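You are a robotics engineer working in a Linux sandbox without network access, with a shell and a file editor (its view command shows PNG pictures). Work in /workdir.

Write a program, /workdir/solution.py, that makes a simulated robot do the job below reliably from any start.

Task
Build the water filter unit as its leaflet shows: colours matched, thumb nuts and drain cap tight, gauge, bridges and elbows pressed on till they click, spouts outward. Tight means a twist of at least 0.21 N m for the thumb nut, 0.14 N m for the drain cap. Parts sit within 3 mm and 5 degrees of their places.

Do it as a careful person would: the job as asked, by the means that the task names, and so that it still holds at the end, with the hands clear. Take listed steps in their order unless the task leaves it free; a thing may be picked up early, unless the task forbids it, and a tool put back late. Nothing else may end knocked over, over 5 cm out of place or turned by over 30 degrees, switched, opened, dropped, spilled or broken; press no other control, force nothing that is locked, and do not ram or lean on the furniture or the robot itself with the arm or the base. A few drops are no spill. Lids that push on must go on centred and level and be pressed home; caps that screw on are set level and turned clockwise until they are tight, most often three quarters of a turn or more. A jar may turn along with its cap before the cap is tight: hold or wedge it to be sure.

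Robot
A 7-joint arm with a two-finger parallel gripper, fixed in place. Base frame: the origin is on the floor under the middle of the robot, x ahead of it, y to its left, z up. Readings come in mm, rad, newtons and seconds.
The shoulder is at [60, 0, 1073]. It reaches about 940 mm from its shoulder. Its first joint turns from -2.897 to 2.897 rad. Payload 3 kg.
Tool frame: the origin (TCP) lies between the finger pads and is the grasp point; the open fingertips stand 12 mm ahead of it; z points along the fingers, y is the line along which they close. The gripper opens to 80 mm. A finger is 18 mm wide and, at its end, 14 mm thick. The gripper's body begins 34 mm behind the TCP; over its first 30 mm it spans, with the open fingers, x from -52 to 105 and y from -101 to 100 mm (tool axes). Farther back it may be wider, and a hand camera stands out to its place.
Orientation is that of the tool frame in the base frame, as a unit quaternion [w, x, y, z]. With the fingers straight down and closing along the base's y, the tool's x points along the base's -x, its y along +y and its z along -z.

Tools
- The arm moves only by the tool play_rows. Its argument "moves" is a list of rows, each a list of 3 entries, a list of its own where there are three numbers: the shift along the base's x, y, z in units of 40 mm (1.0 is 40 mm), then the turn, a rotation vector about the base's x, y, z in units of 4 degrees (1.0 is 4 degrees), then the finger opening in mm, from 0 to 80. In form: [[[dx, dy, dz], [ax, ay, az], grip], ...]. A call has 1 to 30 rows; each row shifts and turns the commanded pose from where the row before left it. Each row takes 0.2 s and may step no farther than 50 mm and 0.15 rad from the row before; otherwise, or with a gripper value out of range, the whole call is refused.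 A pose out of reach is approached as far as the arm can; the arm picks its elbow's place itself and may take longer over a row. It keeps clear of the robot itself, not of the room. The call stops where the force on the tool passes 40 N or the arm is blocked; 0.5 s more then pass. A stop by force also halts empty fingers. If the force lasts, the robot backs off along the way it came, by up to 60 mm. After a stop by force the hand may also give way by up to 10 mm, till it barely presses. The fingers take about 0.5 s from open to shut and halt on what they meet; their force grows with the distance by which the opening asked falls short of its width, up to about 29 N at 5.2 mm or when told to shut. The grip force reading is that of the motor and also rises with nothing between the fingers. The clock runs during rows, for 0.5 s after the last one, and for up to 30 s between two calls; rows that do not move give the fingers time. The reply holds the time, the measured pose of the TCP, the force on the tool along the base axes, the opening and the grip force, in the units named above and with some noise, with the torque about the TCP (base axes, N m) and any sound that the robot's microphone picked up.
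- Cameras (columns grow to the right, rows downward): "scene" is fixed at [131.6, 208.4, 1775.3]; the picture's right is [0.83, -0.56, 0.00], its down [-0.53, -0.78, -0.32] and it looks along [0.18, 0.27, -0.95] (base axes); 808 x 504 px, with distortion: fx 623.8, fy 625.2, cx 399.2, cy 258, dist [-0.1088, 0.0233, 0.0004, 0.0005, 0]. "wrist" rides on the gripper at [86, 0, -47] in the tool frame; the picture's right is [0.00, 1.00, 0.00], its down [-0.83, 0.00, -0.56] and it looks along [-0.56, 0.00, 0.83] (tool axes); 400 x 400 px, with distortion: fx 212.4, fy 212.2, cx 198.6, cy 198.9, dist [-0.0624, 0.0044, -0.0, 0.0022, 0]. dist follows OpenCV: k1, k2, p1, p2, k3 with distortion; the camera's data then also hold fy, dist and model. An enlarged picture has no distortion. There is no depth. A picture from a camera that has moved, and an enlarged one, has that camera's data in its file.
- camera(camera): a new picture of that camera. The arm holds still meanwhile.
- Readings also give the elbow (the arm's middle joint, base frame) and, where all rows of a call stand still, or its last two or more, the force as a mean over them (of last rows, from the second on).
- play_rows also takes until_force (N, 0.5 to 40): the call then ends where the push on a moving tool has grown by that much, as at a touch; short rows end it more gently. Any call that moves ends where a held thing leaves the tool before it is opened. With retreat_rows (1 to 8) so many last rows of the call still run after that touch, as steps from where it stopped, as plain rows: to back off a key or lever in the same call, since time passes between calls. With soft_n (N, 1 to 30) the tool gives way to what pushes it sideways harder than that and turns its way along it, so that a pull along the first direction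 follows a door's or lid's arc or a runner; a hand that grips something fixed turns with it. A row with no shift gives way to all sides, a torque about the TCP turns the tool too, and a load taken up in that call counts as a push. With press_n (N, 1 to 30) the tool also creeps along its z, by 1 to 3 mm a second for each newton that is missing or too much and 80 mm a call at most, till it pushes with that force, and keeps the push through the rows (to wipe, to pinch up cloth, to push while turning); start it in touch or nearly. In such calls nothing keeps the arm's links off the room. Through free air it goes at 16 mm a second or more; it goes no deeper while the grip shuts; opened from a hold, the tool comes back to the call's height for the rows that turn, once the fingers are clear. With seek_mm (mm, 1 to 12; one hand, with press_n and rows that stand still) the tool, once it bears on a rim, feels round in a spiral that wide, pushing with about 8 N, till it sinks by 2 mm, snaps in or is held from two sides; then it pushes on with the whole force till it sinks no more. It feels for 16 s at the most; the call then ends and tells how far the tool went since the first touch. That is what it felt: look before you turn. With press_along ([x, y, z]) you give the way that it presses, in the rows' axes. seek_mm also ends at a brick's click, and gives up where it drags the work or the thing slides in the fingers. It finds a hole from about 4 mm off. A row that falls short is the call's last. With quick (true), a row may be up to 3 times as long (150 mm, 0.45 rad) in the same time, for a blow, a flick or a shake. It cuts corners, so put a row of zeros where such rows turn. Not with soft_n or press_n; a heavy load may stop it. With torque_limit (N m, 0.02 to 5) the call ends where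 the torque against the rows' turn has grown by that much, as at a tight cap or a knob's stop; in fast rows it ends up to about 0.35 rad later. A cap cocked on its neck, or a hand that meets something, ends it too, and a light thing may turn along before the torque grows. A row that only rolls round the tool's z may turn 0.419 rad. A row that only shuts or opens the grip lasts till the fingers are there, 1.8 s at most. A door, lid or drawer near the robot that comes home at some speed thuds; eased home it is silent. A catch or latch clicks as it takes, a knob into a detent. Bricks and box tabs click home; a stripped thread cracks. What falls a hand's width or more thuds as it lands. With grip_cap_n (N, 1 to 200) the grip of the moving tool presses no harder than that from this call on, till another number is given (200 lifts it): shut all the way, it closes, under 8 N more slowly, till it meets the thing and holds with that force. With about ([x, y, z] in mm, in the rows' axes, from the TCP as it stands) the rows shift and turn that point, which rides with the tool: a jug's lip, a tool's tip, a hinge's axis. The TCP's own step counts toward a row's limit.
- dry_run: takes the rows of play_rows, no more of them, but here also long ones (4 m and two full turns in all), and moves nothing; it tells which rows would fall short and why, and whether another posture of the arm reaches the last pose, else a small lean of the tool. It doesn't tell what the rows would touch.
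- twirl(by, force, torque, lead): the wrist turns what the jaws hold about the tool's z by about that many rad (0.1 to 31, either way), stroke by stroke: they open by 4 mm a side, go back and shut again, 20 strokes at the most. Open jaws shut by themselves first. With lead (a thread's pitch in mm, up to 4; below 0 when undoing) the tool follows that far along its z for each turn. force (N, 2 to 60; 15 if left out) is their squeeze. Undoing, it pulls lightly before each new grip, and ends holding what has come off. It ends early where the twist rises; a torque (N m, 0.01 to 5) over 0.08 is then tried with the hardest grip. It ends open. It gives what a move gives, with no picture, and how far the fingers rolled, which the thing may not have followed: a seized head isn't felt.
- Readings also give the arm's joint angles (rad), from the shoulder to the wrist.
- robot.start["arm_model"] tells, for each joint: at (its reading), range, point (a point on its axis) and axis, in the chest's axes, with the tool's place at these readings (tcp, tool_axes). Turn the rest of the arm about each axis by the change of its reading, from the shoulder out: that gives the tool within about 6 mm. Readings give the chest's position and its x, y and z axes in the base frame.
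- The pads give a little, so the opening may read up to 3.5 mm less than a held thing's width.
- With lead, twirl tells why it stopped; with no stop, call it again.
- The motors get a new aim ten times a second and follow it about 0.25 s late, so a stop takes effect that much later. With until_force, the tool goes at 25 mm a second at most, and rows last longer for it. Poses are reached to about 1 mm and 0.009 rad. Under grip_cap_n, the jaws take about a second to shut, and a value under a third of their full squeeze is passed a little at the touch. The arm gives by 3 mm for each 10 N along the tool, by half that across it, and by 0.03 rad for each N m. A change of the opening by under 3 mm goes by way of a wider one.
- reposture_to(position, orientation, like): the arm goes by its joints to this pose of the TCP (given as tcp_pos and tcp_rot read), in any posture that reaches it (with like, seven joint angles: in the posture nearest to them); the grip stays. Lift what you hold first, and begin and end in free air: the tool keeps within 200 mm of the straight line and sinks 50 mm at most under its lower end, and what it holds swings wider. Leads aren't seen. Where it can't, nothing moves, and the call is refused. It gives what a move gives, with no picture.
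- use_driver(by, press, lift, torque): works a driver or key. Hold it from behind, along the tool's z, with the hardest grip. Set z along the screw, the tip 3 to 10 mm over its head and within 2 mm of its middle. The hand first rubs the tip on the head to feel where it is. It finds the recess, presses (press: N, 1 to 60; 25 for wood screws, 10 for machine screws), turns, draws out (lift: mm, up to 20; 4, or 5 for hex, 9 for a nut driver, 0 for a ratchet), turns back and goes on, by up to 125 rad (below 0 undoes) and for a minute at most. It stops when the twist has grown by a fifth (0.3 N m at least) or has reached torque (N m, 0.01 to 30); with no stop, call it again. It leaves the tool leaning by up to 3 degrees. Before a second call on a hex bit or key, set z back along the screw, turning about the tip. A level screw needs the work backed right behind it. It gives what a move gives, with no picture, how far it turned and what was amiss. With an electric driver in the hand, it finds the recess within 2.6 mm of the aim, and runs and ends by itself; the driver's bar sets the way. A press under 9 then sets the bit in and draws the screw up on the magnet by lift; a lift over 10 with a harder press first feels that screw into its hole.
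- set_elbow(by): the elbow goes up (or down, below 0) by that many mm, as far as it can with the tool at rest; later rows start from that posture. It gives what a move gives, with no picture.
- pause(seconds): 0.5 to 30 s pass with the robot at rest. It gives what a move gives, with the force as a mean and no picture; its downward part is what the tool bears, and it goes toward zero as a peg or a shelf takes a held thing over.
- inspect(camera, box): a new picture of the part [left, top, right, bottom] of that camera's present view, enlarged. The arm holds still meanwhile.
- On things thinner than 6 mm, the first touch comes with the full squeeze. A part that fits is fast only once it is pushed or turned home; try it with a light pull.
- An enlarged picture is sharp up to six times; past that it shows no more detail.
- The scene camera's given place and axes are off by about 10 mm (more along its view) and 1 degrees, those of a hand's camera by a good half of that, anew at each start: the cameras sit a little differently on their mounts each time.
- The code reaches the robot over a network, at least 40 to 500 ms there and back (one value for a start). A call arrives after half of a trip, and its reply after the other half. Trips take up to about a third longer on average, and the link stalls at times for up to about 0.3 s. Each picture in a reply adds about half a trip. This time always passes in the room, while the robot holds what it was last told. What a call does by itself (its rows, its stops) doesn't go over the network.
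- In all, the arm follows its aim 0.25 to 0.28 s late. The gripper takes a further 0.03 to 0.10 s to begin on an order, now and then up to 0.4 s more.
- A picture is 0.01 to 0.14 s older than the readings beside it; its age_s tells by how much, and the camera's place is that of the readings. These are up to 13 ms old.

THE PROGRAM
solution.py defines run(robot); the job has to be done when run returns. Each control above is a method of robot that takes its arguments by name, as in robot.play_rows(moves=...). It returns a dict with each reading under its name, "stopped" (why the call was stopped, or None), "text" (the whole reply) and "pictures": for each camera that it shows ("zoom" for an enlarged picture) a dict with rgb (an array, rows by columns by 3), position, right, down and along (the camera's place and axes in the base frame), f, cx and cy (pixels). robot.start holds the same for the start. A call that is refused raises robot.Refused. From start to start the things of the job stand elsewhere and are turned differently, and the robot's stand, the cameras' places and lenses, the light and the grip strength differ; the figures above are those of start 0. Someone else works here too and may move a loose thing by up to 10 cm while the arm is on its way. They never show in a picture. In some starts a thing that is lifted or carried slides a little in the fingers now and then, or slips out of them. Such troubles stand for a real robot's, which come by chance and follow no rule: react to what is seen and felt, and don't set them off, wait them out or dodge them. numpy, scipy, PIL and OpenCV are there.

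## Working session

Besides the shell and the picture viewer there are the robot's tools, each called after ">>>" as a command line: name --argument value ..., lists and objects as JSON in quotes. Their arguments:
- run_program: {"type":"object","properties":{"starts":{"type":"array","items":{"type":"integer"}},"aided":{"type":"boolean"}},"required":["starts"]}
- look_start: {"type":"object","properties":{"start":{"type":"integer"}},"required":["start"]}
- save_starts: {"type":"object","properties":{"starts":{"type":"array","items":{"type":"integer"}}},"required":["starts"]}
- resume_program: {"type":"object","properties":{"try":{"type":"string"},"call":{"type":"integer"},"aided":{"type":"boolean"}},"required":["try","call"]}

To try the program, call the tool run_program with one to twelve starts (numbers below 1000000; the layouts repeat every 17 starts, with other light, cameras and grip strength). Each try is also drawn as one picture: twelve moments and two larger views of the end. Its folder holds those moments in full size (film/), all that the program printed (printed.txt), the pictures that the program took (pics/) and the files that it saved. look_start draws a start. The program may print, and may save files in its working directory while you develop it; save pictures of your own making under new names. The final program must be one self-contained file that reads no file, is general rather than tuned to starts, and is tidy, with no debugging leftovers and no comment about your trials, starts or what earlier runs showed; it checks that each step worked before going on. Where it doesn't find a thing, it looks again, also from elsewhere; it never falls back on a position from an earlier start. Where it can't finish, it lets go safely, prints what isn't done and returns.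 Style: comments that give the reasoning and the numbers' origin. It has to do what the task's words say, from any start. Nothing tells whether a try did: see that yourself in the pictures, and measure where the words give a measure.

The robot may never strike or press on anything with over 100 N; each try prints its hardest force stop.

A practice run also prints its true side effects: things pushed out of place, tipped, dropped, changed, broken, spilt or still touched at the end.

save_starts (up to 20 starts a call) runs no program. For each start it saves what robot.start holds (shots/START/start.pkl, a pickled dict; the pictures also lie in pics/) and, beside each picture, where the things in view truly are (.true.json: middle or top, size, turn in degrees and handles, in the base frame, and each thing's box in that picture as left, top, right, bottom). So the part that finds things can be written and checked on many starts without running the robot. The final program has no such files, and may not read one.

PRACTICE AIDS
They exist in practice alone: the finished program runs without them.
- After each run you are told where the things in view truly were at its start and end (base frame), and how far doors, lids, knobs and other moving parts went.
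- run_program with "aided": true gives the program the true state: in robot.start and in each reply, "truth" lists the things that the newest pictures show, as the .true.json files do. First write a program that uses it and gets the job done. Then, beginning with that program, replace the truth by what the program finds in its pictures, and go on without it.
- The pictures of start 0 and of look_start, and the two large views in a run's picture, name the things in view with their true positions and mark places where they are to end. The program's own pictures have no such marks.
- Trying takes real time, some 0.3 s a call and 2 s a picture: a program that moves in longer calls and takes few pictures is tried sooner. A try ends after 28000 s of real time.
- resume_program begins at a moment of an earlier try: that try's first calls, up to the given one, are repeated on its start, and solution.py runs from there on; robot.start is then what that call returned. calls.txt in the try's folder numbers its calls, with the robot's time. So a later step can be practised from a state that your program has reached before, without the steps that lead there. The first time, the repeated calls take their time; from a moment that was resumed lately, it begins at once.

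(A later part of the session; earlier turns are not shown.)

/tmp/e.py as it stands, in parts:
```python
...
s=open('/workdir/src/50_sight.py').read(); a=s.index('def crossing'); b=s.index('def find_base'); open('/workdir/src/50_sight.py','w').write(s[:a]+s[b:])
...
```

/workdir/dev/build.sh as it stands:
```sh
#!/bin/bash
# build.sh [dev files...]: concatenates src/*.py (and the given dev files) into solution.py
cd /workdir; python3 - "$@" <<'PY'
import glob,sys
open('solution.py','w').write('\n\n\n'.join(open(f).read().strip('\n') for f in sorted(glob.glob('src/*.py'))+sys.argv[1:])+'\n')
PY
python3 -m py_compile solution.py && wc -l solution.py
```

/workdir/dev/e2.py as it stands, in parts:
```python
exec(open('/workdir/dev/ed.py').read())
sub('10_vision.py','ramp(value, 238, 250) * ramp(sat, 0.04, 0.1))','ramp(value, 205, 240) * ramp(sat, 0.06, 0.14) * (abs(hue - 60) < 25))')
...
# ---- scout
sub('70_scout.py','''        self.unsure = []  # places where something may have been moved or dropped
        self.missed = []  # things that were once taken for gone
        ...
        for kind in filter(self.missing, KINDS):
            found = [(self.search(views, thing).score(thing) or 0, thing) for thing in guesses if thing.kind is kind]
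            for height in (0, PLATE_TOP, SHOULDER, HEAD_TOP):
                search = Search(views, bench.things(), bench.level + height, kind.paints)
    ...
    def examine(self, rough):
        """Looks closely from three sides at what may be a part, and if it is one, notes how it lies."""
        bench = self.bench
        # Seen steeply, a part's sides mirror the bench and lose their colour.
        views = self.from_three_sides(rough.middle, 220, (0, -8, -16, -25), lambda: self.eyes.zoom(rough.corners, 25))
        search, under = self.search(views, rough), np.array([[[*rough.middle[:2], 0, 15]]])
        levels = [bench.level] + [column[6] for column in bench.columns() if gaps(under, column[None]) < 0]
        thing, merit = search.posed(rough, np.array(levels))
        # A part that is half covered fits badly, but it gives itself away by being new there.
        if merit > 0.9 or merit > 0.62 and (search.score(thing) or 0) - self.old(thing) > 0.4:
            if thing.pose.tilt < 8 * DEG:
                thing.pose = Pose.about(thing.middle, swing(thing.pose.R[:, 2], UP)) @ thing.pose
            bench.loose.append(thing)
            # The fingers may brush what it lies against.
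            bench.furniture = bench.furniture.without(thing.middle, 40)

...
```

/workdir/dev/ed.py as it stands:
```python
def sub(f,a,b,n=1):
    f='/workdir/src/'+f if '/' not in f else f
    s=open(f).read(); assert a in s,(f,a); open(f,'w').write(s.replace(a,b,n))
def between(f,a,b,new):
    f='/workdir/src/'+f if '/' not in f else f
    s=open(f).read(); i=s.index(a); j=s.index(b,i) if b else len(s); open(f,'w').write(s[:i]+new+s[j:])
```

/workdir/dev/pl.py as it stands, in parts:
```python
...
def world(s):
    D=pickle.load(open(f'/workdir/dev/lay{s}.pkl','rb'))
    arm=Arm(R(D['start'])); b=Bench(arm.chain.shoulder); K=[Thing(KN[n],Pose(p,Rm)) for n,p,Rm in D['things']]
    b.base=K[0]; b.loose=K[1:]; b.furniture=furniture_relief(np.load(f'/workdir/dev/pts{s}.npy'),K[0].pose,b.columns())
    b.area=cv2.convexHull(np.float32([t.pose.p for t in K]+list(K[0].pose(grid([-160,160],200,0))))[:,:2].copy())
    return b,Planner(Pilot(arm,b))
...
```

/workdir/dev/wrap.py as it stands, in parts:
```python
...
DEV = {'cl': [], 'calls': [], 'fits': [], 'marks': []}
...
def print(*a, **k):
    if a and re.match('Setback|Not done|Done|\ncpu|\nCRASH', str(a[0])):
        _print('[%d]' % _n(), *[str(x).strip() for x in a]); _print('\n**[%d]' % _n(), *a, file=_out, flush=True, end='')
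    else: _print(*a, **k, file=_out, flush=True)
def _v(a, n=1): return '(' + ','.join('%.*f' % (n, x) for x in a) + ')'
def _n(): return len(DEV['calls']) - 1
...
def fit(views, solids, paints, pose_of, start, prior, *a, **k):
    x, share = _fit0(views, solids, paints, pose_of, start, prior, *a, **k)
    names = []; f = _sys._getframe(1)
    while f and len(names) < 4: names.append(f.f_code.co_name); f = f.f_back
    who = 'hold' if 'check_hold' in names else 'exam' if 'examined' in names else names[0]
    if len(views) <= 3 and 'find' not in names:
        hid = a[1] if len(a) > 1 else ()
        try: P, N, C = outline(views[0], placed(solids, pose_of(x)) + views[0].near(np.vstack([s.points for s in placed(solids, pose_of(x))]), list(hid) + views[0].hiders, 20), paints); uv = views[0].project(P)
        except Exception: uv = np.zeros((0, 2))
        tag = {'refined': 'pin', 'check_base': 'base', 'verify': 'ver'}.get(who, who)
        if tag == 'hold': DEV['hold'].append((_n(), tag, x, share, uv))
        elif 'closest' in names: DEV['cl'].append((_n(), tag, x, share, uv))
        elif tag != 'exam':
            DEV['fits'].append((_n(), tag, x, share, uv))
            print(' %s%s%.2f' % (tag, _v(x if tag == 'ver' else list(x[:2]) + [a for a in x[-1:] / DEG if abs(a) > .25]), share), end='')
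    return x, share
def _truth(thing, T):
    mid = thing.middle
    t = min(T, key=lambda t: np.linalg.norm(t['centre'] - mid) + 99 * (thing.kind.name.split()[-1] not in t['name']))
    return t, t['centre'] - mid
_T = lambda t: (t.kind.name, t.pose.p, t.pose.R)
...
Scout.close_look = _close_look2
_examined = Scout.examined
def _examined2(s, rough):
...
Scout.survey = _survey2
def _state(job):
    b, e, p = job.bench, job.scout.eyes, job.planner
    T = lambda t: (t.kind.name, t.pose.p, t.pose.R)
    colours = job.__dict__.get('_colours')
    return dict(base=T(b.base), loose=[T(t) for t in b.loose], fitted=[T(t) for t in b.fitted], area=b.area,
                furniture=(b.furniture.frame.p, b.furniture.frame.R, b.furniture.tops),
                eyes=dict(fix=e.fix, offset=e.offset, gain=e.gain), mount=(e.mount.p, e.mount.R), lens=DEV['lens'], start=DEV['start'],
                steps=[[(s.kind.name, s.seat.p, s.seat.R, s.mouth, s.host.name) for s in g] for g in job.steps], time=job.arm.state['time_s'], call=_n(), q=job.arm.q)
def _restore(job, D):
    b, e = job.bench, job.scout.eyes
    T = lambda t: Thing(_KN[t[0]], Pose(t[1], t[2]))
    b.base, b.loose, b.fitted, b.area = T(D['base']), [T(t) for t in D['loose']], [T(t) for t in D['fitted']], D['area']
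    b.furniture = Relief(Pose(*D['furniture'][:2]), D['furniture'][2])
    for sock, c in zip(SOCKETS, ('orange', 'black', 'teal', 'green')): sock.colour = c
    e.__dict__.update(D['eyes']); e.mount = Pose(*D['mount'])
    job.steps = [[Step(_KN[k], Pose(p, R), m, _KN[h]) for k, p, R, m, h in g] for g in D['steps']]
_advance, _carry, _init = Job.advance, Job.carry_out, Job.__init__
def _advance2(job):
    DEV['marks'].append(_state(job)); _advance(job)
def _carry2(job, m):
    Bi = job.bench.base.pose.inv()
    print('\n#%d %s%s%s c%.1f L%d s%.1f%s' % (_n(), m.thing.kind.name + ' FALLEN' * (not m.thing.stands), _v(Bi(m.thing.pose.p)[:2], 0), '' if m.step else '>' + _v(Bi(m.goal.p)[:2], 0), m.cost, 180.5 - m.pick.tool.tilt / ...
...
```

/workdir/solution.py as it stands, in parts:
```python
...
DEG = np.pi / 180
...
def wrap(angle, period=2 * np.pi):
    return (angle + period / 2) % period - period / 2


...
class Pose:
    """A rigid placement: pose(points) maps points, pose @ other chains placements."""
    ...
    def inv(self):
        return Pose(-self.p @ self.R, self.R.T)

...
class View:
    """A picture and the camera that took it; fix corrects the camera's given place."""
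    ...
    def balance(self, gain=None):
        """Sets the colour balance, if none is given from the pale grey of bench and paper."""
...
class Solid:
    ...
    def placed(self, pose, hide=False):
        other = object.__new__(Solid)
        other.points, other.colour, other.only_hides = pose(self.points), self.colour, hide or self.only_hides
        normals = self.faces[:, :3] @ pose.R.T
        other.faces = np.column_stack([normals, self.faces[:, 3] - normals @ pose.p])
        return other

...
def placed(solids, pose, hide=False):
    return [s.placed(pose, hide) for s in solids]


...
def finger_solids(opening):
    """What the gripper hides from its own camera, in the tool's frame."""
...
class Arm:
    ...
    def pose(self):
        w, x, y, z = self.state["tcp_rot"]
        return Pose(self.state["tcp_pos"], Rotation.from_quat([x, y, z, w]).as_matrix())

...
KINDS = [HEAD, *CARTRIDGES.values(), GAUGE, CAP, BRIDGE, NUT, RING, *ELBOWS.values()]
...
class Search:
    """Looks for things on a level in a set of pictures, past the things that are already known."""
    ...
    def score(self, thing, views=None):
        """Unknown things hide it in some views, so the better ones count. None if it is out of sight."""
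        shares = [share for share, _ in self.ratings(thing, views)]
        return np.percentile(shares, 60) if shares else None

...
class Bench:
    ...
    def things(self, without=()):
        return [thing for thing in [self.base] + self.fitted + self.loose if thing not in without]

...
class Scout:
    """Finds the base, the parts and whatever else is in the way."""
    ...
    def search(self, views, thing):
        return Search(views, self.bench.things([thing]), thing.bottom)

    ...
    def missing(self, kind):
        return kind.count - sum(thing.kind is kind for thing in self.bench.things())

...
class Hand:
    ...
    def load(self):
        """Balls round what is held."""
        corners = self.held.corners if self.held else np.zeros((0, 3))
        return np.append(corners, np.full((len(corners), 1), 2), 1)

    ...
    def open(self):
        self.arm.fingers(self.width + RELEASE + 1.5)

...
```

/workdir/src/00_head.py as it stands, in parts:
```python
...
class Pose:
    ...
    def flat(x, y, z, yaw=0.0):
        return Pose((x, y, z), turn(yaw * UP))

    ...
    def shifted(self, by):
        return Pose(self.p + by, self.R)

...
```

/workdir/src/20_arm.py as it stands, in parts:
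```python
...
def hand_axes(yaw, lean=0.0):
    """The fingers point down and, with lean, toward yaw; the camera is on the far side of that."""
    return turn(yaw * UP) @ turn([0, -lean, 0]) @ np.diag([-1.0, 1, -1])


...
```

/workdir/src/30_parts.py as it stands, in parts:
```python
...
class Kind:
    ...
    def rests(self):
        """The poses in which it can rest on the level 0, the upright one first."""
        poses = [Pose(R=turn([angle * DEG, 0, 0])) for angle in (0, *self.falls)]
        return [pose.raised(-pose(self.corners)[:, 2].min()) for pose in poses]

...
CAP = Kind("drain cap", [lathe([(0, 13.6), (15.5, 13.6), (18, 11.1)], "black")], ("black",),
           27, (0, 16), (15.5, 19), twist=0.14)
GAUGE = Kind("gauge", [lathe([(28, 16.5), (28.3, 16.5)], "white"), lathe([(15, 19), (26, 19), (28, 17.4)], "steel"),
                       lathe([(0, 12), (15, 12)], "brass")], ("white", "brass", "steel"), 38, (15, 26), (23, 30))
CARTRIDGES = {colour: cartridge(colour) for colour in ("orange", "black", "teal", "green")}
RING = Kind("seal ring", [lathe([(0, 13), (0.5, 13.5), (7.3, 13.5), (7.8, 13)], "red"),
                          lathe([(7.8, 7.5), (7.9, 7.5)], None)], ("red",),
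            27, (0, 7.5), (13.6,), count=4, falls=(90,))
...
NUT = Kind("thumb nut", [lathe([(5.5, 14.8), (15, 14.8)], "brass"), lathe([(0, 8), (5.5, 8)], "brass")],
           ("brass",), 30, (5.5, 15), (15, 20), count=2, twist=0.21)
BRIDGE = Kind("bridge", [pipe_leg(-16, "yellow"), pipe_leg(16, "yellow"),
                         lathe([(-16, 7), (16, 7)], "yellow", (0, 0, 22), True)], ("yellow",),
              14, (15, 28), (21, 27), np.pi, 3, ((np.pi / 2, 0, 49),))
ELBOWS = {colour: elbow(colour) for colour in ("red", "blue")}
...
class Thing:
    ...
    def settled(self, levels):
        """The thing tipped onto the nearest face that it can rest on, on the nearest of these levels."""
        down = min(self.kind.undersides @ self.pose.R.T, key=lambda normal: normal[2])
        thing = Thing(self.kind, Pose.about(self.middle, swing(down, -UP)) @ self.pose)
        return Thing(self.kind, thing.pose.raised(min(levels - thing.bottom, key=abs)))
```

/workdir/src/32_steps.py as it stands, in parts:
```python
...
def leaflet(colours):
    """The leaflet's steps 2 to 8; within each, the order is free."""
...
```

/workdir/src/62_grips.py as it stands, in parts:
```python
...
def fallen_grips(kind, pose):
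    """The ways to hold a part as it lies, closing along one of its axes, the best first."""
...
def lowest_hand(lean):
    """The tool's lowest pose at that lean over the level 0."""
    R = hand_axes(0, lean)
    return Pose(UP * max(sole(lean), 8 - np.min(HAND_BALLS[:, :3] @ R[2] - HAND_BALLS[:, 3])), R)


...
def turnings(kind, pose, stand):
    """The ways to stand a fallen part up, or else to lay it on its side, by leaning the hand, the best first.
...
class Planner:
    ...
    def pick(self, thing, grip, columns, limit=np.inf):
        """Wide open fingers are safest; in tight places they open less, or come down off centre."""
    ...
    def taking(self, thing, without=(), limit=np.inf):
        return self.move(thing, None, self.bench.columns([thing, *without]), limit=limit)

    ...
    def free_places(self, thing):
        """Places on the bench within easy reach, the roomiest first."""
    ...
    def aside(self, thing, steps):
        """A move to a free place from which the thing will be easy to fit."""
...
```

```bash
cd /workdir; cat dev/lib.py dev/rt.py dev/pl.py dev/ex0.py dev/ex1.py dev/q1.py dev/ed.py dev/ev.sh dev/rs.py dev/x_stop.py dev/x_elbow.py; nproc; free -m
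```

```text
import glob, pickle, re, json, sys
from scipy.ndimage import gaussian_filter1d
for f in sorted(glob.glob('/workdir/src/*.py')): exec(compile(open(f).read(),f,'exec'))
np.set_printoptions(precision=2,suppress=True,linewidth=170)
def draw(view,solids,paints=None,k=1,tag=''):
    im=cv2.resize(view.rgb[...,::-1],None,fx=k,fy=k,interpolation=cv2.INTER_CUBIC)
    paints=paints or list({s.colour for s in solids if s.colour})
    try:
        P,N,C=outline(view,solids,paints)
        for u in view.project(P): cv2.circle(im,tuple(int(round(((a+.5)*k-.5)*16)) for a in u),14,(255,0,255),-1,cv2.LINE_AA,4)
    except ValueError: pass
    cv2.putText(im,tag,(3,12),0,.45,(0,255,255),1)
    return im
def tile(ims,cols,out='/workdir/dev/t.png',size=None):
    if size: ims=[cv2.resize(i,None,fx=size/max(i.shape[:2]),fy=size/max(i.shape[:2]),interpolation=cv2.INTER_AREA) for i in ims]
    h=max(i.shape[0] for i in ims); w=max(i.shape[1] for i in ims)
    rows=-(-len(ims)//cols); W=np.zeros((rows*h,cols*w,3),np.uint8)
    for i,im in enumerate(ims): W[i//cols*h:i//cols*h+im.shape[0],i%cols*w:i%cols*w+im.shape[1]]=im
    cv2.imwrite(out,W)
def load(run,pat,fix=None):
    out=[]
    for e in pickle.load(open(glob.glob(f'/workdir/runs/{run}*/log.pkl')[0],'rb')):
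        if re.search(pat,e['tag']):
            v=View(e['pic'],fix); v.tag=e['tag']; v.state=e.get('state'); out.append(v)
    return out
def shape_fit(views,make,x0,reaches=(2,1.2,.8,.5),paints=None,prior=3.0,label=''):
    """make(x)->placed solids; gradient edges where the paint isn't a known one."""
    x0=np.array(x0,float); x=x0.copy()
    for reach in reaches:
        S=make(x); M=[]
        for v in views:
            try: P,N,C=outline(v,S,paints or list({s.colour for s in S if s.colour}))
            except ValueError: continue
            if len(P)<5: continue
            uv=v.project(P); sc=v.px_per_mm(P.mean(0)); R=int(max(2,reach*sc))
            own=np.argmin([np.abs((P@s.faces[:,:3].T+s.faces[:,3]).max(1))+np.array([abs(cv2.pointPolygonTest(h,tuple(map(float,u)),True)) for u in uv]) for s in S for h in [cv2.convexHull(v.project(s.points).astype(np.float32))]],axis=0)
            st=np.arange(-R-3,R+4); rgb=v.sample(uv[:,None]+N[:,None]*st[:,None])
            g=np.linalg.norm(gaussian_filter1d(rgb,.8,axis=1,order=1),axis=2)
            k=np.argmax(g[:,3:-3]*(1-.4*abs(st[3:-3])/R),1)+3; r=np.arange(len(k))
            a,b,c=g[r,k-1],g[r,k],g[r,k+1]; o=st[k]+np.clip(.5*(c-a)/np.maximum(2*b-a-c,1e-6),-.7,.7); f=b>2.5
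            kn=np.isin(C,list(HUES))
            if kn.any(): o[kn],f[kn]=find_edges(v,uv[kn],N[kn],C[kn],R)
            M.append((v,own[f],(uv+N*o[:,None])[f],sc))
        def res(x):
            S=make(x); out=[]
            for v,own,E,sc in M:
                H=[cv2.convexHull(v.project(s.points).astype(np.float32)) for s in S]
                out+=[cv2.pointPolygonTest(H[i],(float(e[0]),float(e[1])),True)/sc for i,e in zip(own,E)]
            return np.array(out)
        for it in range(3):
            r=res(x); J=np.column_stack([(res(x+d)-r)/.05 for d in np.eye(len(x))*.05])
            w=1/(1+(r/(reach*.4))**2)**2/.15**2*.2
            H=J.T*w@J+np.eye(len(x))/prior**2
            x=x-np.linalg.solve(H,J.T@(w*r)+(x-x0)/prior**2)
    print(label,x,'\n     sd',np.sqrt(np.diag(np.linalg.inv(H))),'med',np.median(abs(r)).round(3),len(r))
    return x
def start(s):
    d=pickle.load(open(f'/workdir/shots/{s}/start.pkl','rb'))
    T=json.load(open(f'/workdir/shots/{s}/pics/000_scene.true.json'))['things']
    b=[t for t in T if t['name']=='filter base'][0]
    return d,T,Pose.flat(b['centre'][0],b['centre'][1],740,b['yaw']*DEG)
def scene_fix(v,T):
    P=np.array([t['centre'] for t in T if t['size'][2]<31 and 'box' in t]); U=np.array([[(t['box'][0]+t['box'][2])/2-.5,(t['box'][1]+t['box'][3])/2-.5] for t in T if t['size'][2]<31 and 'box' in t])
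    r=least_squares(lambda x:np.append((v.project(P,v.given.nudged(x))-U).ravel(),x/[10,10,15,.02,.02,.02]*.5),np.zeros(6),loss='soft_l1')
    return r.x
def tp(st):
    w,x,y,z=st['tcp_rot']; return Pose(st['tcp_pos'],Rotation.from_quat([x,y,z,w]).as_matrix())
def getlog(run):
    return pickle.load(open(sorted(glob.glob(f'/workdir/runs/{run}/log.pkl'))[-1],'rb'))
def unpack(p): return {**p,'rgb':cv2.imdecode(p['rgb'],1)}
def shots(L,pat='.',cal=None):
    """Views of the calls whose stack matches pat; cal = dict(fix, offset, gain)."""
    out=[]; st=None
    for i,(name,kw,r,where) in enumerate(L['calls']):
        if 'tcp_pos' in r: st=r
        if r.get('pictures') and re.search(pat,' '.join(where)):
            for cam,p in r['pictures'].items():
                p=unpack(p); hand=kw.get('camera',cam)=='wrist'
                if cal and hand: p['position']=p['position']-cal['offset']
                v=View(p,cal['fix'] if cal and hand else None); v.tool=tp(st); v.state=st; v.i=i; v.tag='%d %s'%(i,' '.join(where[1:3])); v.age=p.get('age_s'); v.truth=r.get('truth')
                if hand: v.hiders=placed(finger_solids(st['width']),v.tool,hide=True)
                v.balance(cal['gain'] if cal and hand else None); out.append(v)
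    return out
KN={k.name:k for k in KINDS+[BASE]}
def runof(s): return '01%d_start%d'%(7 if s<6 else 8,s)
def things_of(run,L=None):
    import os
    f=f'/workdir/runs/{run}/known.pkl'
    return [Thing(KN[n],Pose(p,R)) for n,p,R in (pickle.load(open(f,'rb')) if os.path.exists(f) else (L or getlog(run))['things'])]
exec(open('/workdir/dev/lib.py').read())
class R:
    def __init__(s,st): s.start=st
def restore(run,k=-1):
    D=pickle.load(open(f'/workdir/runs/{run}/marks.pkl','rb'))[k]
    L=getlog(run); st={}
    for c in L['calls'][:D['call']+1]:
        if 'tcp_pos' in c[2]: st=c[2]
    arm=Arm(R({**D['start'],**st})); b=Bench(arm.chain.shoulder)
    T=lambda t: Thing(KN[t[0]],Pose(t[1],t[2]))
    b.base,b.loose,b.fitted,b.area=T(D['base']),[T(t) for t in D['loose']],[T(t) for t in D['fitted']],D['area']
    b.furniture=Relief(Pose(*D['furniture'][:2]),D['furniture'][2])
    steps=[[Step(KN[k],Pose(p,R_),m,KN[h]) for k,p,R_,m,h in g] for g in D['steps']]
    P=Planner(Pilot(arm,b))
    return D,b,P,steps
if __name__=='__main__':
    D,b,P,steps=restore('019_start3'); print(D['call'])
    m=P.next_move(steps); pi=P.pilot
    print(m.thing.kind.name,m.pick.tool.p,m.pick.q,pi.arm.pose.p,pi.arm.q)
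    start=pi.arm.pose; goal=m.pick.tool; columns=b.columns()
    for h in np.arange(160,520,20):
        tops=[Pose((*p.p[:2],b.level+h),p.R) for p in (start,goal)]
        ends,reached=pi.chain.solve(*stacked(tops),[pi.arm.q,m.pick.q])
        path=np.linspace(*ends,40); balls=pi.balls(path,48)
        print(h,reached,pi.room(balls,columns,40).min(),pi.room(balls,columns,40)[[0,-1]],(balls[...,2]-balls[...,3]).min()-b.level,ends[1])
exec(open('/workdir/dev/lib.py').read())
import time
class R: 
    def __init__(s,st): s.start=st
def world(s):
    D=pickle.load(open(f'/workdir/dev/lay{s}.pkl','rb'))
    arm=Arm(R(D['start'])); b=Bench(arm.chain.shoulder); K=[Thing(KN[n],Pose(p,Rm)) for n,p,Rm in D['things']]
    b.base=K[0]; b.loose=K[1:]; b.furniture=furniture_relief(np.load(f'/workdir/dev/pts{s}.npy'),K[0].pose,b.columns())
    b.area=cv2.convexHull(np.float32([t.pose.p for t in K]+list(K[0].pose(grid([-160,160],200,0))))[:,:2].copy())
    return b,Planner(Pilot(arm,b))
if __name__=='__main__':
  for s in map(int,sys.argv[1:]):
    b,P=world(s); out=[]; t=time.time(); steps=leaflet(list(CARTRIDGES)); Bi=b.base.pose.inv()
    for n in range(45):
        if not steps: break
        m=P.next_move(steps)
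        if not m:
            m.step=steps[0][0]; m.thing=next(t for t in b.loose if t.kind is m.step.kind)
        th=m.thing; at='%s(%d,%d)'%(th.kind.name.split()[-1][:4],*Bi(th.pose.p)[:2])
        if not m: out.append('**STUCK '+at)
        elif m.cost>1.1 or not m.step: out.append(at+('' if m.step else '>(%d,%d)'%tuple(Bi(m.goal.p)[:2]))+' %.1f+%.1f'%(m.pick.cost,m.place.cost)+(' L%d'%(180-m.pick.tool.tilt/DEG+.5) if m.pick.tool.tilt<3.1 else '')+(' s%.1f'%m.pick.q[2] if m.pick.q[2] else '')+(' SW' if m.pick.sweep else ''))
        if m.stroke:
            k=m.stroke; out.append('RAKE %s(%d,%d)>(%d,%d) c%.1f L%d slant%d'%(k.thing.kind.name,*Bi(k.thing.pose.p)[:2],*Bi(k.moved.p)[:2],k.cost,180.5-k.start.tool.tilt/DEG,.5+(k.start.tool@k.grip.pose.inv()).tilt/DEG)); k.thing.pose=k.moved
        b.loose.remove(th)
        if m.step:
            steps[0].remove(m.step); b.fitted.append(Thing(th.kind,b.base.pose@m.step.seat)); steps=[g for g in steps if g]
        else: b.loose.append(Thing(th.kind,m.goal))
    print(s,'%.0fs'%(time.time()-t),*out,sep='; ',flush=True)
# collects the examined() cases of the aided runs: views, known things, truth
exec(open('/workdir/dev/lib.py').read())
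import os
cases=[]
for run in sorted(os.listdir('/workdir/runs')):
    f=f'/workdir/runs/{run}/dev.txt'
    if run<'027' or not os.path.exists(f) or not os.path.exists(f'/workdir/runs/{run}/log.pkl'): continue
    ex=re.findall(r'#(\d+) exam ([a-z ]+)\(([-\d,]+)\) t(\d+) ->(.*)',open(f).read())
    if not ex: continue
    L=getlog(run); B=Pose(*L['survey']['base']); cal=L['survey']; seen=set()
    for n,name,mid,t,rest in ex:
        n=int(n); mid=B(np.array(mid.split(','),float)); pics=[]; st=None
        i=n
        while i>0 and 'examined' in ' '.join(L['calls'][i][3]) and len(pics)<3 or (i==n) or (len(pics)<3 and 'look_down_on' in ' '.join(L['calls'][i][3]) and i>n-14):
            c=L['calls'][i]
            if c[2].get('pictures') and 'examined' in ' '.join(c[3]):
                st=next(L['calls'][j][2] for j in range(i,0,-1) if 'tcp_pos' in L['calls'][j][2])
                pics.append((list(c[2]['pictures'].values())[0],{k:st[k] for k in('tcp_pos','tcp_rot','width')},c[2].get('truth')))
            i-=1
        key=(name,tuple((mid/25).round()))
        m=re.search(r'TRUE\(([-\d.,]+)\)',rest); real=bool(m) and np.linalg.norm(np.array(m[1].split(','),float)[:2])<25
        if key in seen and not real: continue
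        seen.add(key)
        mark=[m for m in L['marks'] if m['call']<=n]
        cases.append(dict(run=run,n=n,name=name,mid=mid,t=int(t),pics=pics[::-1],cal=cal,mark=mark[-1] if mark else None,real=real,old=rest))
pickle.dump(cases,open('/workdir/dev/cases.pkl','wb'))
for c in cases:
    if c['real']: print(c['run'],c['n'],c['name'],len(c['pics']),c['old'])
print(len(cases))
print(cases[0]['pics'][0][2][:2])
# offline test of Search.posed on the collected cases
exec(open('/workdir/dev/lib.py').read())
import time
C=pickle.load(open(sys.argv[1],'rb')); ims=[]
for c in C:
    tag='%s %d %s'%(c['run'][4:],c['n'],c['name'])
    if len(sys.argv)>2 and not re.search(sys.argv[2],tag+' real'*int(c['real'])): continue
    cal=c['cal']; views=[]; kind=KN[c['name']]; B=Pose(*cal['base']); Bi=B.inv()
    for p,st,T in c['pics']:
        p=unpack(p); p['position']=p['position']-cal['offset']; v=View(p,cal['fix']); v.tool=tp(st); v.hiders=placed(finger_solids(st['width']),v.tool,hide=True); v.balance(cal['gain']); views.append(v)
    if not views or not c['mark']: continue
    m=c['mark']; known=[Thing(KN[t[0]],Pose(t[1],t[2])) for t in [m['base']]+m['loose']+m['fitted']]
    known=[t for t in known if not(t.kind is kind and np.linalg.norm((t.middle-c['mid'])[:2])<60 and c['real'])]
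    rest=min(kind.rests,key=lambda r:abs(r.tilt/DEG-c['t'])); R=Thing(kind,rest)
    S=Search(views,known,c["mid"][2]-R.middle[2],kind.paints)
    rough=S.best([Thing(kind,t.pose.shifted(c['mid']-t.middle)) for t in kind.turned(rest,c['mid'])])
    if kind is HEAD: rough,_=S.refined(rough,(20,10))
    cols=np.vstack([columns_of(t.kind,t.pose) for t in known])
    t0=time.time(); levels=np.append(B.p[2],[col[6] for col in cols if gaps(np.array([[[*rough.middle[:2],0,0]]]),col[None])<15])
    thing,merit=S.posed(rough,levels)
    T=c['pics'][-1][2]; t=min(T,key=lambda t:np.linalg.norm(t['centre']-thing.middle)+99*(c['name'].split()[-1] not in t['name']))
    print(tag,'REAL' if c['real'] else '    ',Bi(thing.middle).round(),'t%.0f'%(thing.pose.tilt/DEG),'m%.2f'%merit,'sc%.2f'%(S.score(thing) or 0),*([(t['centre']-thing.middle).round(1),'t',t['tilt']] if c['real'] else []),'%.0fs'%(time.time()-t0),flush=True)
    ims+=[draw(v,thing.solids,kind.paints,1,tag+' %.2f'%merit) for v in views]
if len(ims)<40: tile(ims,6,size=250)
exec(open('/workdir/dev/rt.py').read().split("if __name__")[0])
M=pickle.load(open('runs/029_start26/marks.pkl','rb')); print([m['call'] for m in M])
k=[m['call'] for m in M].index(191)
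D,b,P,steps=restore('029_start26',k); m=P.next_move(steps); pi=P.pilot; Bi=b.base.pose.inv()
L=getlog('029_start26'); pi.arm.state={**pi.arm.state,**L['calls'][207][2]}
print(m.thing.kind.name,pi.arm.q,m.pick.q,m.stroke.start.q, Bi(m.stroke.start.tool.p))
for h in range(260,560,40):
    print(h,[[ (np.round(Bi(pi.chain.forward(q[None])[2][0])),q[3].round(2)) for q in pair] for pair in pi.ascents(pi.arm.pose,pi.arm.q,b.level+h)])
    print('   ',[[ (np.round(Bi(pi.chain.forward(q[None])[2][0])),q[3].round(2)) for q in pair] for pair in pi.ascents(m.stroke.start.tool,m.stroke.start.q,b.level+h)])
def sub(f,a,b,n=1):
    f='/workdir/src/'+f if '/' not in f else f
    s=open(f).read(); assert a in s,(f,a); open(f,'w').write(s.replace(a,b,n))
def between(f,a,b,new):
    f='/workdir/src/'+f if '/' not in f else f
    s=open(f).read(); i=s.index(a); j=s.index(b,i) if b else len(s); open(f,'w').write(s[:i]+new+s[j:])
#!/bin/bash
# shows only the notable lines of a run's dev.txt
grep -E '\*\*|!!|exam|survey|RAKE|FALLEN|TRUE|APPLIED|SEEK' runs/$1/dev.txt | grep -vE '^\*\*\[[0-9]+\] *$' | cut -c1-${2:-300}
# rs.py run: makes that run's checkpoints the ones to resume from, and lists their call numbers
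import pickle,glob,sys,shutil
d=glob.glob('/workdir/runs/%s*'%sys.argv[1])[0]; shutil.copy(d+'/marks.pkl','/workdir/dev/resume.pkl')
n=len(pickle.load(open(d+'/log.pkl','rb'))['calls'])-1; total=int(open(d+'/calls.txt').read().strip().split('\n')[-1].split()[0])
print(d,'offset',total-n,[(D['call'],D['call']+total-n) for D in pickle.load(open(d+'/marks.pkl','rb'))])
_work = Job.advance
def _work2(job):
    if len(DEV['marks']) >= STOP: job.patience = 0; return
    _work(job)
Job.advance = _work2
STOP = 5
_snap = Fitter.snap
_lower = Hand.lower
def _lower2(h, goal, q, *s):
    if h.held and h.held.kind in ELBOWS.values() and len(s) == 2:
        foot = goal @ h.held.pose
        goal = Pose.about(foot.p, 12 * DEG * UP) @ goal
        h.held.pose = h.held.pose @ Pose.flat(0, 0, 0, -12 * DEG)
    return _lower(h, goal, q, *s)
Hand.lower = _lower2
2
               total        used        free      shared  buff/cache   available
Mem:            3987         289        3782          13          78        3697
Swap:              0           0           0
```

```bash
cd /workdir; export OMP_NUM_THREADS=1; (python3 dev/pl.py 0 1 2 3 4 5 6 7 8 > dev/a.txt 2>&1 &) ; timeout 560 python3 dev/pl.py 9 10 11 12 13 14 15 16 > dev/b.txt 2>&1; sleep 5; cat dev/a.txt dev/b.txt | cut -c1-600
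```

```text
0; 64s; brid(20,142)>(180,-104) 0.0+0.0 L10; brid(-74,144)>(-164,-194) 0.3+0.3 L10; nut(92,122)>(-254,60) 0.0+0.0 L20; ring(-222,117)>(59,165) 0.5+0.0 s-0.8; head(-34,-116) 1.0+0.0
1; 23s; nut(178,158)>(135,-120) 0.1+0.1 L20; nut(228,234)>(-285,-90) 0.2+0.1 L20; head(-73,-112) 1.4+0.0
2; 67s; nut(197,-2)>(-150,-105) 1.1+0.3 SW; cart(66,121)>(-74,-195) 0.0+0.0; nut(214,144)>(-255,-165) 0.9+0.0 L20 s-1.2; cart(252,82)>(-270,-89) 0.0+0.0; cart(-74,-195)>(-74,-195) 0.0+0.0 L30; RAKE gauge(227,234)>(246,162) c1.5 L45 slant15; cap(5,101) 0.5+0.5 s0.4
3; 26s; nut(268,99)>(-60,-195) 0.3+0.2 L20
4; 103s; brid(-86,130)>(-270,-30) 0.2+0.2 L20; cart(229,89)>(-255,-120) 0.0+0.0; nut(293,136)>(-285,45) 1.0+0.2 L20 SW; cart(77,138)>(-330,-75) 0.0+0.0; elbo(163,142)>(-240,105) 1.0+0.0 L20 s-0.4
5; 50s; brid(-16,140)>(-105,-179) 0.8+0.0 L10; nut(61,131)>(194,-194) 0.3+0.0 L10; cart(266,41)>(-285,90) 0.0+0.1 L20; cart(261,103)>(254,-75) 0.2+0.0 L30; cart(-245,188)>(-245,188) 0.0+0.0 L30; RAKE thumb nut(159,100)>(97,142) c1.4 L15 slant15; nut(97,142)>(119,-179) 0.2+0.1 L20; head(-29,-106) 0.8+0.0 SW
6; 38s; cart(198,118)>(-135,-210) 0.0+0.0; elbo(187,47)>(240,180) 0.8+0.2 L20 s0.8
9; 92s; cart(242,-17)>(60,-209) 0.0+0.0; cart(36,136)>(-254,-134) 0.1+0.0; nut(102,95)>(-59,-179) 0.6+0.1 s-0.4; cart(60,-209)>(60,-209) 0.0+0.0 L30; RAKE thumb nut(211,150)>(139,169) c0.9 L30 slant0; nut(139,169)>(239,-29) 0.5+0.2 L30 s-0.4
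10; 128s; cart(-200,45)>(-120,-195) 0.1+0.0 L10; brid(-310,54)>(-300,60) 0.0+0.5; cart(45,127)>(-300,-15) 0.0+0.0; elbo(102,98)>(-210,150) 0.6+0.0 L10; cart(219,252)>(-254,105) 0.9+0.0 L30; cap(194,180)>(29,135) 1.4+0.0 L10 s-1.2 SW; head(-39,-107) 1.2+0.0; nut(215,7) 1.3+0.0 s0.4 SW
11; 28s; cap(-96,162)>(-135,-180) 0.3+0.0 L30 s0.4; cart(131,108)>(45,-195) 0.0+0.0; brid(49,121)>(210,-90) 0.3+0.1
12; 45s; cap(96,132)>(-285,-14) 1.0+0.0 L10; nut(-60,126)>(0,-210) 0.9+0.0 L20 s0.8; elbo(28,120)>(134,-180) 0.1+0.0; cart(-200,108)>(-254,-89) 0.0+0.0; brid(-298,102)>(-254,120) 0.0+0.0; ring(-108,101)>(-134,-194) 0.8+0.1 L20; cap(-285,-14)>(225,-179) 0.3+0.1 L10; head(-15,-109) 1.0+0.0
13; 20s; cap(228,92)>(-195,-165) 0.8+0.0 L20; ring(-32,104)>(-30,-210) 0.2+0.0 L10 s0.4
14; 34s; cap(6,117)>(195,-120) 0.6+0.0 L10; nut(137,108)>(-255,15) 0.7+0.0 L20; elbo(229,-16)>(30,-180) 0.0+0.3 L20
15; 37s; nut(248,43)>(254,-75) 0.1+0.0 L30; cart(160,125)>(-194,-89) 0.1+0.0 L10; nut(215,-17)>(-285,-45) 0.0+0.0; elbo(245,96)>(194,-59) 0.6+0.4 L30 s0.4
16; 36s; cart(79,108)>(-45,-195) 0.1+0.0; cap(37,-184)>(269,-90) 0.2+0.0 L10; cart(-209,95)>(-209,95) 0.0+0.0; RAKE seal ring(-56,102)>(15,82) c0.8 L0 slant0; ring(15,82)>(-239,-75) 0.4+0.0 L10 s0.4; ring(-263,186) 0.8+0.0 L20 SW
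```

```bash
cd /workdir; tail -2 dev/a.txt | cut -c1-500; cat > dev/e3.py <<'EOF'
exec(open('/workdir/dev/ed.py').read())
sub('70_scout.py','if merit > 0.9 or','if merit > 0.8 or')
sub('70_scout.py','''            found = [(self.search(views, thing).score(thing) or 0, thing) for thing in guesses if thing.kind is kind]
''','''            # A guess that is out of sight from here gets a closer look as well.
            found = [(self.search(views, thing).score(thing) or 0.4, thing) for thing in guesses if thing.kind is kind]
''')
w='/workdir/dev/wrap.py'
between(w,'_examined = Scout.examined','def _state(job)','''_examine, _posed = Scout.examine, Search.posed
def _posed2(s, *a):
    r = _posed(s, *a); DEV['posed'] = r; DEV['sc'] = s.score(r[0]); return r
def _examine2(s, rough):
    n = len(s.bench.loose); _examine(s, rough); Bi = s.bench.base.pose.inv(); T = DEV['calls'][-1][2].get('truth')
    t, m = DEV.pop('posed')
    print('\\n  #%d exam %s%s t%.0f ->' % (_n(), rough.kind.name, _v(Bi(rough.middle), 0), rough.pose.tilt / DEG), '%s t%.0f m%.2f sc%.2f old%.2f %s' % (_v(Bi(t.middle), 0), t.pose.tilt / DEG, m, DEV['sc'] or 0, s.old(t), 'YES' if len(s.bench.loose) > n else 'no'), end='')
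    if T:
        t, d = _truth(t, T); print(' TRUE%s t%s' % (_v(d), t['tilt']), end='')
Scout.examine, Search.posed = _examine2, _posed2
_stock = Scout.take_stock
def _stock2(s, views, *a):
    m = [k.name for k in KINDS if s.missing(k)]; _stock(s, views, *a); n = [k.name for k in KINDS if s.missing(k)]
    if m or n or len(views) > 3: print('\\n#%d survey' % _n(), len(views), m, '->', n, end='')
Scout.take_stock = _stock2
_survey = Scout.survey
def _survey2(s):
    r = _survey(s); _pickle.dump(s.before, open('before.pkl', 'wb')) if 0 else 0; DEV['before'] = [(v.rgb, v.given.p, v.given.R, v.pose.p, v.pose.R, v.tool.p, v.tool.R) for v in s.before.free]
    DEV['first'] = [_T(t) for t in s.bench.things()]; return r
Scout.survey = _survey2
''')
sub(w,"'examined' in names","'examine' in names")
sub(w,"    e.__dict__.update(D['eyes']); e.mount = Pose(*D['mount'])\n","""    e.__dict__.update(D['eyes']); e.mount = Pose(*D['mount'])
    L = _pickle.load(open('/workdir/dev/resume_before.pkl', 'rb')); views = []
    for rgb, gp, gR, p, R, tp, tR in L['before']:
        v = View({**DEV['lens'], 'rgb': rgb}); v.given, v.pose, v.tool = Pose(gp, gR), Pose(p, R), Pose(tp, tR)
        v.hiders = placed(finger_solids(80), v.tool, hide=True); v.balance(e.gain); views.append(v)
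    job.scout.before = Search(views, [T(t) for t in L['first']], b.level); DEV['before'], DEV['first'] = L['before'], L['first']
""")
sub(w,"_pickle.dump(s.before, open('before.pkl', 'wb')) if 0 else 0; ","")
sub('/workdir/dev/rs.py',"n=len(pickle.load(open(d+'/log.pkl','rb'))['calls'])-1;","L=pickle.load(open(d+'/log.pkl','rb')); pickle.dump({k:L[k] for k in ('before','first')},open('/workdir/dev/resume_before.pkl','wb')); n=len(L['calls'])-1;")
EOF
python3 dev/e3.py; dev/build.sh dev/wrap.py; python3 -m pyflakes solution.py 2>/dev/null | head
```

```text
5; 50s; brid(-16,140)>(-105,-179) 0.8+0.0 L10; nut(61,131)>(194,-194) 0.3+0.0 L10; cart(266,41)>(-285,90) 0.0+0.1 L20; cart(261,103)>(254,-75) 0.2+0.0 L30; cart(-245,188)>(-245,188) 0.0+0.0 L30; RAKE thumb nut(159,100)>(97,142) c1.4 L15 slant15; nut(97,142)>(119,-179) 0.2+0.1 L20; head(-29,-106) 0.8+0.0 SW
6; 38s; cart(198,118)>(-135,-210) 0.0+0.0; elbo(187,47)>(240,180) 0.8+0.2 L20 s0.8
2675 solution.py
```

```bash
cd /workdir; export OMP_NUM_THREADS=1; cat > dev/ri.py <<'EOF'
# offline righting test: each kind, each rest pose, at some places; simulate the result by settling
exec(open('/workdir/dev/pl.py').read().split("if __name__")[0])
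rng=np.random.default_rng(int(sys.argv[1]))
b,P=world(int(sys.argv[1])); steps=leaflet(list(CARTRIDGES)); Bi=b.base.pose.inv()
for kind in [CARTRIDGES['teal'],GAUGE,CAP,BRIDGE,NUT,RING,ELBOWS['red']]:
    old=next(t for t in b.loose if t.kind is kind)
    for rest in kind.rests[1:]:
        b.loose.remove(old); P.pilot.spurned.clear()
        places=list(itertools.islice(P.free_places(old),14)); place=places[rng.integers(len(places))]
        th=Thing(kind,Pose.flat(0,0,0,rng.uniform(0,6.28))@rest); th.pose=th.pose.shifted(place-th.middle*[1,1,0]); b.loose.append(th)
        out=[]; t=time.time()
        for n in range(4):
            if th.stands: break
            m=P.aside(th,steps)
            if not m: out.append('STUCK take %.1f'%P.taking(th).cost); break
            got=Thing(kind,m.goal); new=got.settled(np.array([b.level]))
            out.append('c%.1f lean %d>%d let go t%.0f drop%.0f -> t%.0f'%(m.cost,180.5-m.pick.tool.tilt/DEG,180.5-m.place.tool.tilt/DEG,got.pose.tilt/DEG,got.bottom-b.level,new.pose.tilt/DEG))
            b.loose.remove(th); th=new; b.loose.append(th)
        print(kind.name,'t%.0f'%(rest.tilt/DEG),Bi(place)[:2].round(),'%.0fs'%(time.time()-t),*out,sep='; ',flush=True)
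        b.loose.remove(th); b.loose.append(old)
EOF
python3 dev/ri.py 3 > dev/a.txt 2>&1 & python3 dev/ri.py 11; wait; cat dev/a.txt
```

```text
teal cartridge; t90; [-285.   75.]; 0s; STUCK take inf
gauge; t90; [ 210. -120.]; 2s; c1.9 lean 10>55 let go t25 drop0 -> t0
gauge; t180; [-75. 120.]; 13s; STUCK take 0.5
drain cap; t90; [  45. -195.]; 7s; c1.9 lean 10>45 let go t35 drop0 -> t0
drain cap; t180; [-135.  150.]; 3s; STUCK take inf
bridge; t90; [  45. -195.]; 3s; c2.1 lean 10>65 let go t15 drop12 -> t0
bridge; t180; [-255.  -75.]; 1s; STUCK take inf
thumb nut; t90; [-135.  120.]; 11s; c1.6 lean 15>15 let go t90 drop0 -> t90; c1.4 lean 45>25 let go t20 drop0 -> t0
thumb nut; t180; [ 150. -195.]; 23s; c5.1 lean 45>25 let go t110 drop0 -> t90; c1.4 lean 20>45 let go t25 drop0 -> t0
seal ring; t90; [-75. 120.]; 3s; c2.3 lean 0>45 let go t45 drop0 -> t0
red elbow; t90; [   0. -180.]; 4s; c3.0 lean 10>65 let go t15 drop13 -> t0
red elbow; t90; [-270.   60.]; 0s; STUCK take inf
red elbow; t180; [-255.  -75.]; 4s; STUCK take 0.3
teal cartridge; t90; [-225.   60.]; 0s; STUCK take inf
gauge; t90; [ -60. -195.]; 10s; c2.3 lean 20>45 let go t25 drop0 -> t0
gauge; t180; [ 165. -165.]; 10s; STUCK take 1.2
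drain cap; t90; [-285.    0.]; 5s; c2.1 lean 10>45 let go t35 drop0 -> t0
drain cap; t180; [-285.    0.]; 9s; STUCK take 0.2
bridge; t90; [-120. -135.]; 10s; c0.6 lean 0>0 let go t90 drop0 -> t90; c2.4 lean 25>45 let go t20 drop0 -> t0
bridge; t180; [  60. -210.]; 4s; STUCK take 0.5
thumb nut; t90; [ 195. -195.]; 2s; c2.2 lean 0>60 let go t30 drop12 -> t0
thumb nut; t180; [-180. -180.]; 17s; c7.5 lean 25>35 let go t120 drop0 -> t90; c1.4 lean 25>50 let go t15 drop0 -> t0
seal ring; t90; [-180. -180.]; 12s; c3.8 lean 0>40 let go t50 drop0 -> t90; c0.3 lean 0>0 let go t90 drop0 -> t90; c1.7 lean 20>30 let go t40 drop-0 -> t0
red elbow; t90; [ 165. -165.]; 3s; c1.0 lean 10>10 let go t90 drop0 -> t90; c1.8 lean 25>50 let go t15 drop0 -> t0
red elbow; t90; [  15. -195.]; 1s; c2.7 lean 10>65 let go t15 drop13 -> t0
red elbow; t180; [-210.  -75.]; 2s; STUCK take 0.5
7; 111s; nut(99,113)>(-285,-15) 0.7+0.0 s-0.8; elbo(202,12)>(-195,-90) 0.6+0.0 L10 s0.4; cart(278,117)>(-270,45) 0.0+0.0; nut(178,126)>(255,30) 0.8+0.0 L10; elbo(201,76)>(270,90) 0.2+0.2 L20; cart(-29,119)>(225,120) 0.0+0.0; cart(-242,152)>(-315,-105) 0.0+0.0; cart(-270,45)>(90,135) 0.0+0.0; cart(225,120)>(225,120) 0.0+0.0; RAKE seal ring(-136,125)>(-209,145) c0.3 L0 slant0
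```

```bash
cd /workdir; export OMP_NUM_THREADS=1; cat > dev/ri2.py <<'EOF'
exec(open('/workdir/dev/lib.py').read())
for kind in [CARTRIDGES['teal'],GAUGE,CAP,BRIDGE,NUT,RING,ELBOWS['red']]:
    for rest in kind.rests[1:]:
        G=fallen_grips(kind,rest); print(kind.name,'t%.0f'%(rest.tilt/DEG),len(G),'grips', sorted({int(round(180-(rest@g.pose).tilt/DEG)*np.sign(-(rest@g.pose).R[2,0]+1e-6)) for g in G}))
        for stand in (True,False):
            T=turnings(kind,rest,stand)
            print('    ',stand,len(T),['c%.1f %d>%d t%d'%(c,round(180-(rest@g.pose).tilt/DEG)*np.sign(-(rest@g.pose).R[2,0]),round(180-(p@g.pose).tilt/DEG)*np.sign(-(p@g.pose).R[2,0]),p.tilt/DEG) for c,g,p in T[:5]])
print([(l,round(lowest_hand(l*DEG).p[2])) for l in range(-70,71,10)])
print(hand_axes(0,.5))
EOF
python3 dev/ri2.py
```

```text
teal cartridge t90 43 grips [-50, -45, -40, -30, -15, 0, 10, 20, 25, 30]
     True 83 ['c0.0 25>-65 t0', 'c0.0 25>-65 t0', 'c0.1 30>-60 t0', 'c0.1 30>-60 t0', 'c0.1 -40>50 t0']
     False 502 ['c0.0 0>0 t90', 'c0.0 0>0 t90', 'c0.0 0>0 t90', 'c0.0 0>0 t90', 'c0.0 10>10 t90']
gauge t90 160 grips [-50, -45, -40, -30, -15, 0, 10, 20, 25, 30]
     True 150 ['c0.2 30>-55 t5', 'c0.2 30>-50 t10', 'c0.2 25>-55 t10', 'c0.2 30>-55 t5', 'c0.2 30>-50 t10']
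     False 2623 ['c0.0 0>0 t90', 'c0.0 0>0 t90', 'c0.0 0>0 t90', 'c0.0 0>0 t90', 'c0.0 0>-45 t90']
gauge t180 480 grips [-50, -45, -40, -30, -15, 0, 10, 20, 25, 30]
     True 0 []
     False 2232 ['c0.5 30>-55 t95', 'c0.5 30>-55 t95', 'c0.5 30>-55 t95', 'c0.5 30>-55 t95', 'c0.5 30>-55 t95']
drain cap t90 160 grips [-50, -45, -40, -30, -15, 0, 10, 20, 25, 30]
     True 198 ['c0.2 30>-45 t15', 'c0.2 30>-50 t10', 'c0.2 25>-50 t15', 'c0.3 30>-40 t19', 'c0.3 25>-45 t19']
     False 2483 ['c0.0 0>0 t90', 'c0.0 0>0 t90', 'c0.0 0>0 t90', 'c0.0 0>0 t90', 'c0.0 0>0 t90']
drain cap t180 480 grips [-50, -45, -40, -30, -15, 0, 10, 20, 25, 30]
     True 0 []
     False 1944 ['c0.7 30>-55 t95', 'c0.7 30>-55 t95', 'c0.7 30>-55 t95', 'c0.7 30>-55 t95', 'c0.7 30>-55 t95']
bridge t90 80 grips [-50, -45, -40, -30, -15, 0, 10, 20, 25, 30]
     True 58 ['c0.2 30>-55 t5', 'c0.2 30>-50 t10', 'c0.3 30>-55 t5', 'c0.3 25>-55 t10', 'c0.3 25>-55 t10']
     False 887 ['c0.0 0>0 t90', 'c0.0 0>0 t90', 'c0.0 0>0 t90', 'c0.0 0>0 t90', 'c0.0 10>10 t90']
bridge t180 80 grips [-50, -45, -40, -30, -15, 0, 10, 20, 25, 30]
     True 0 []
     False 71 ['c1.0 30>-55 t95', 'c1.0 30>-55 t95', 'c1.1 30>-50 t100', 'c1.1 30>-50 t100', 'c1.3 25>-60 t95']
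thumb nut t90 160 grips [-50, -45, -40, -30, -15, 0, 10, 20, 25, 30]
     True 155 ['c0.3 30>-45 t15', 'c0.3 30>-50 t10', 'c0.4 30>-50 t10', 'c0.4 25>-50 t15', 'c0.4 -50>25 t15']
     False 2519 ['c0.1 0>0 t90', 'c0.1 0>0 t90', 'c0.1 0>-5 t90', 'c0.1 0>0 t90', 'c0.1 0>5 t90']
thumb nut t180 480 grips [-50, -45, -40, -30, -15, 0, 10, 20, 25, 30]
     True 0 []
     False 2040 ['c0.9 30>-55 t95', 'c0.9 30>-55 t95', 'c0.9 30>-55 t95', 'c0.9 30>-55 t95', 'c0.9 30>-55 t95']
seal ring t90 136 grips [-50, -45, -40, -30, -15, 0, 10, 20, 25, 30]
     True 241 ['c0.4 30>-45 t15', 'c0.4 -50>25 t15', 'c0.4 -45>25 t19', 'c0.4 30>-40 t19', 'c0.4 25>-45 t19']
     False 2204 ['c0.2 0>0 t90', 'c0.2 0>0 t90', 'c0.2 0>0 t90', 'c0.2 0>0 t90', 'c0.2 0>0 t90']
red elbow t90 80 grips [-50, -45, -40, -30, -15, 0, 10, 20, 25, 30]
     True 58 ['c0.2 30>-50 t10', 'c0.3 30>-55 t5', 'c0.3 30>-55 t5', 'c0.3 30>-50 t10', 'c0.4 25>-55 t10']
     False 883 ['c0.0 0>0 t90', 'c0.0 0>0 t90', 'c0.0 0>0 t90', 'c0.0 0>0 t90', 'c0.0 10>10 t90']
red elbow t90 80 grips [-50, -45, -40, -30, -15, 0, 10, 20, 25, 30]
     True 58 ['c0.2 30>-50 t10', 'c0.3 30>-55 t5', 'c0.3 30>-55 t5', 'c0.3 30>-50 t10', 'c0.4 25>-55 t10']
     False 883 ['c0.0 0>0 t90', 'c0.0 0>0 t90', 'c0.0 0>0 t90', 'c0.0 0>0 t90', 'c0.0 10>10 t90']
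red elbow t180 80 grips [-50, -45, -40, -30, -15, 0, 10, 20, 25, 30]
     True 0 []
     False 142 ['c1.0 30>-55 t95', 'c1.0 30>-55 t95', 'c1.0 30>-55 t95', 'c1.0 30>-55 t95', 'c1.1 30>-50 t100']
[(-70, 42), (-60, 31), (-50, 20), (-40, 17), (-30, 16), (-20, 16), (-10, 15), (0, 14), (10, 15), (20, 16), (30, 24), (40, 42), (50, 60), (60, 77), (70, 92)]
[[-0.88  0.    0.48]
 [ 0.    1.    0.  ]
 [-0.48  0.   -0.88]]
```

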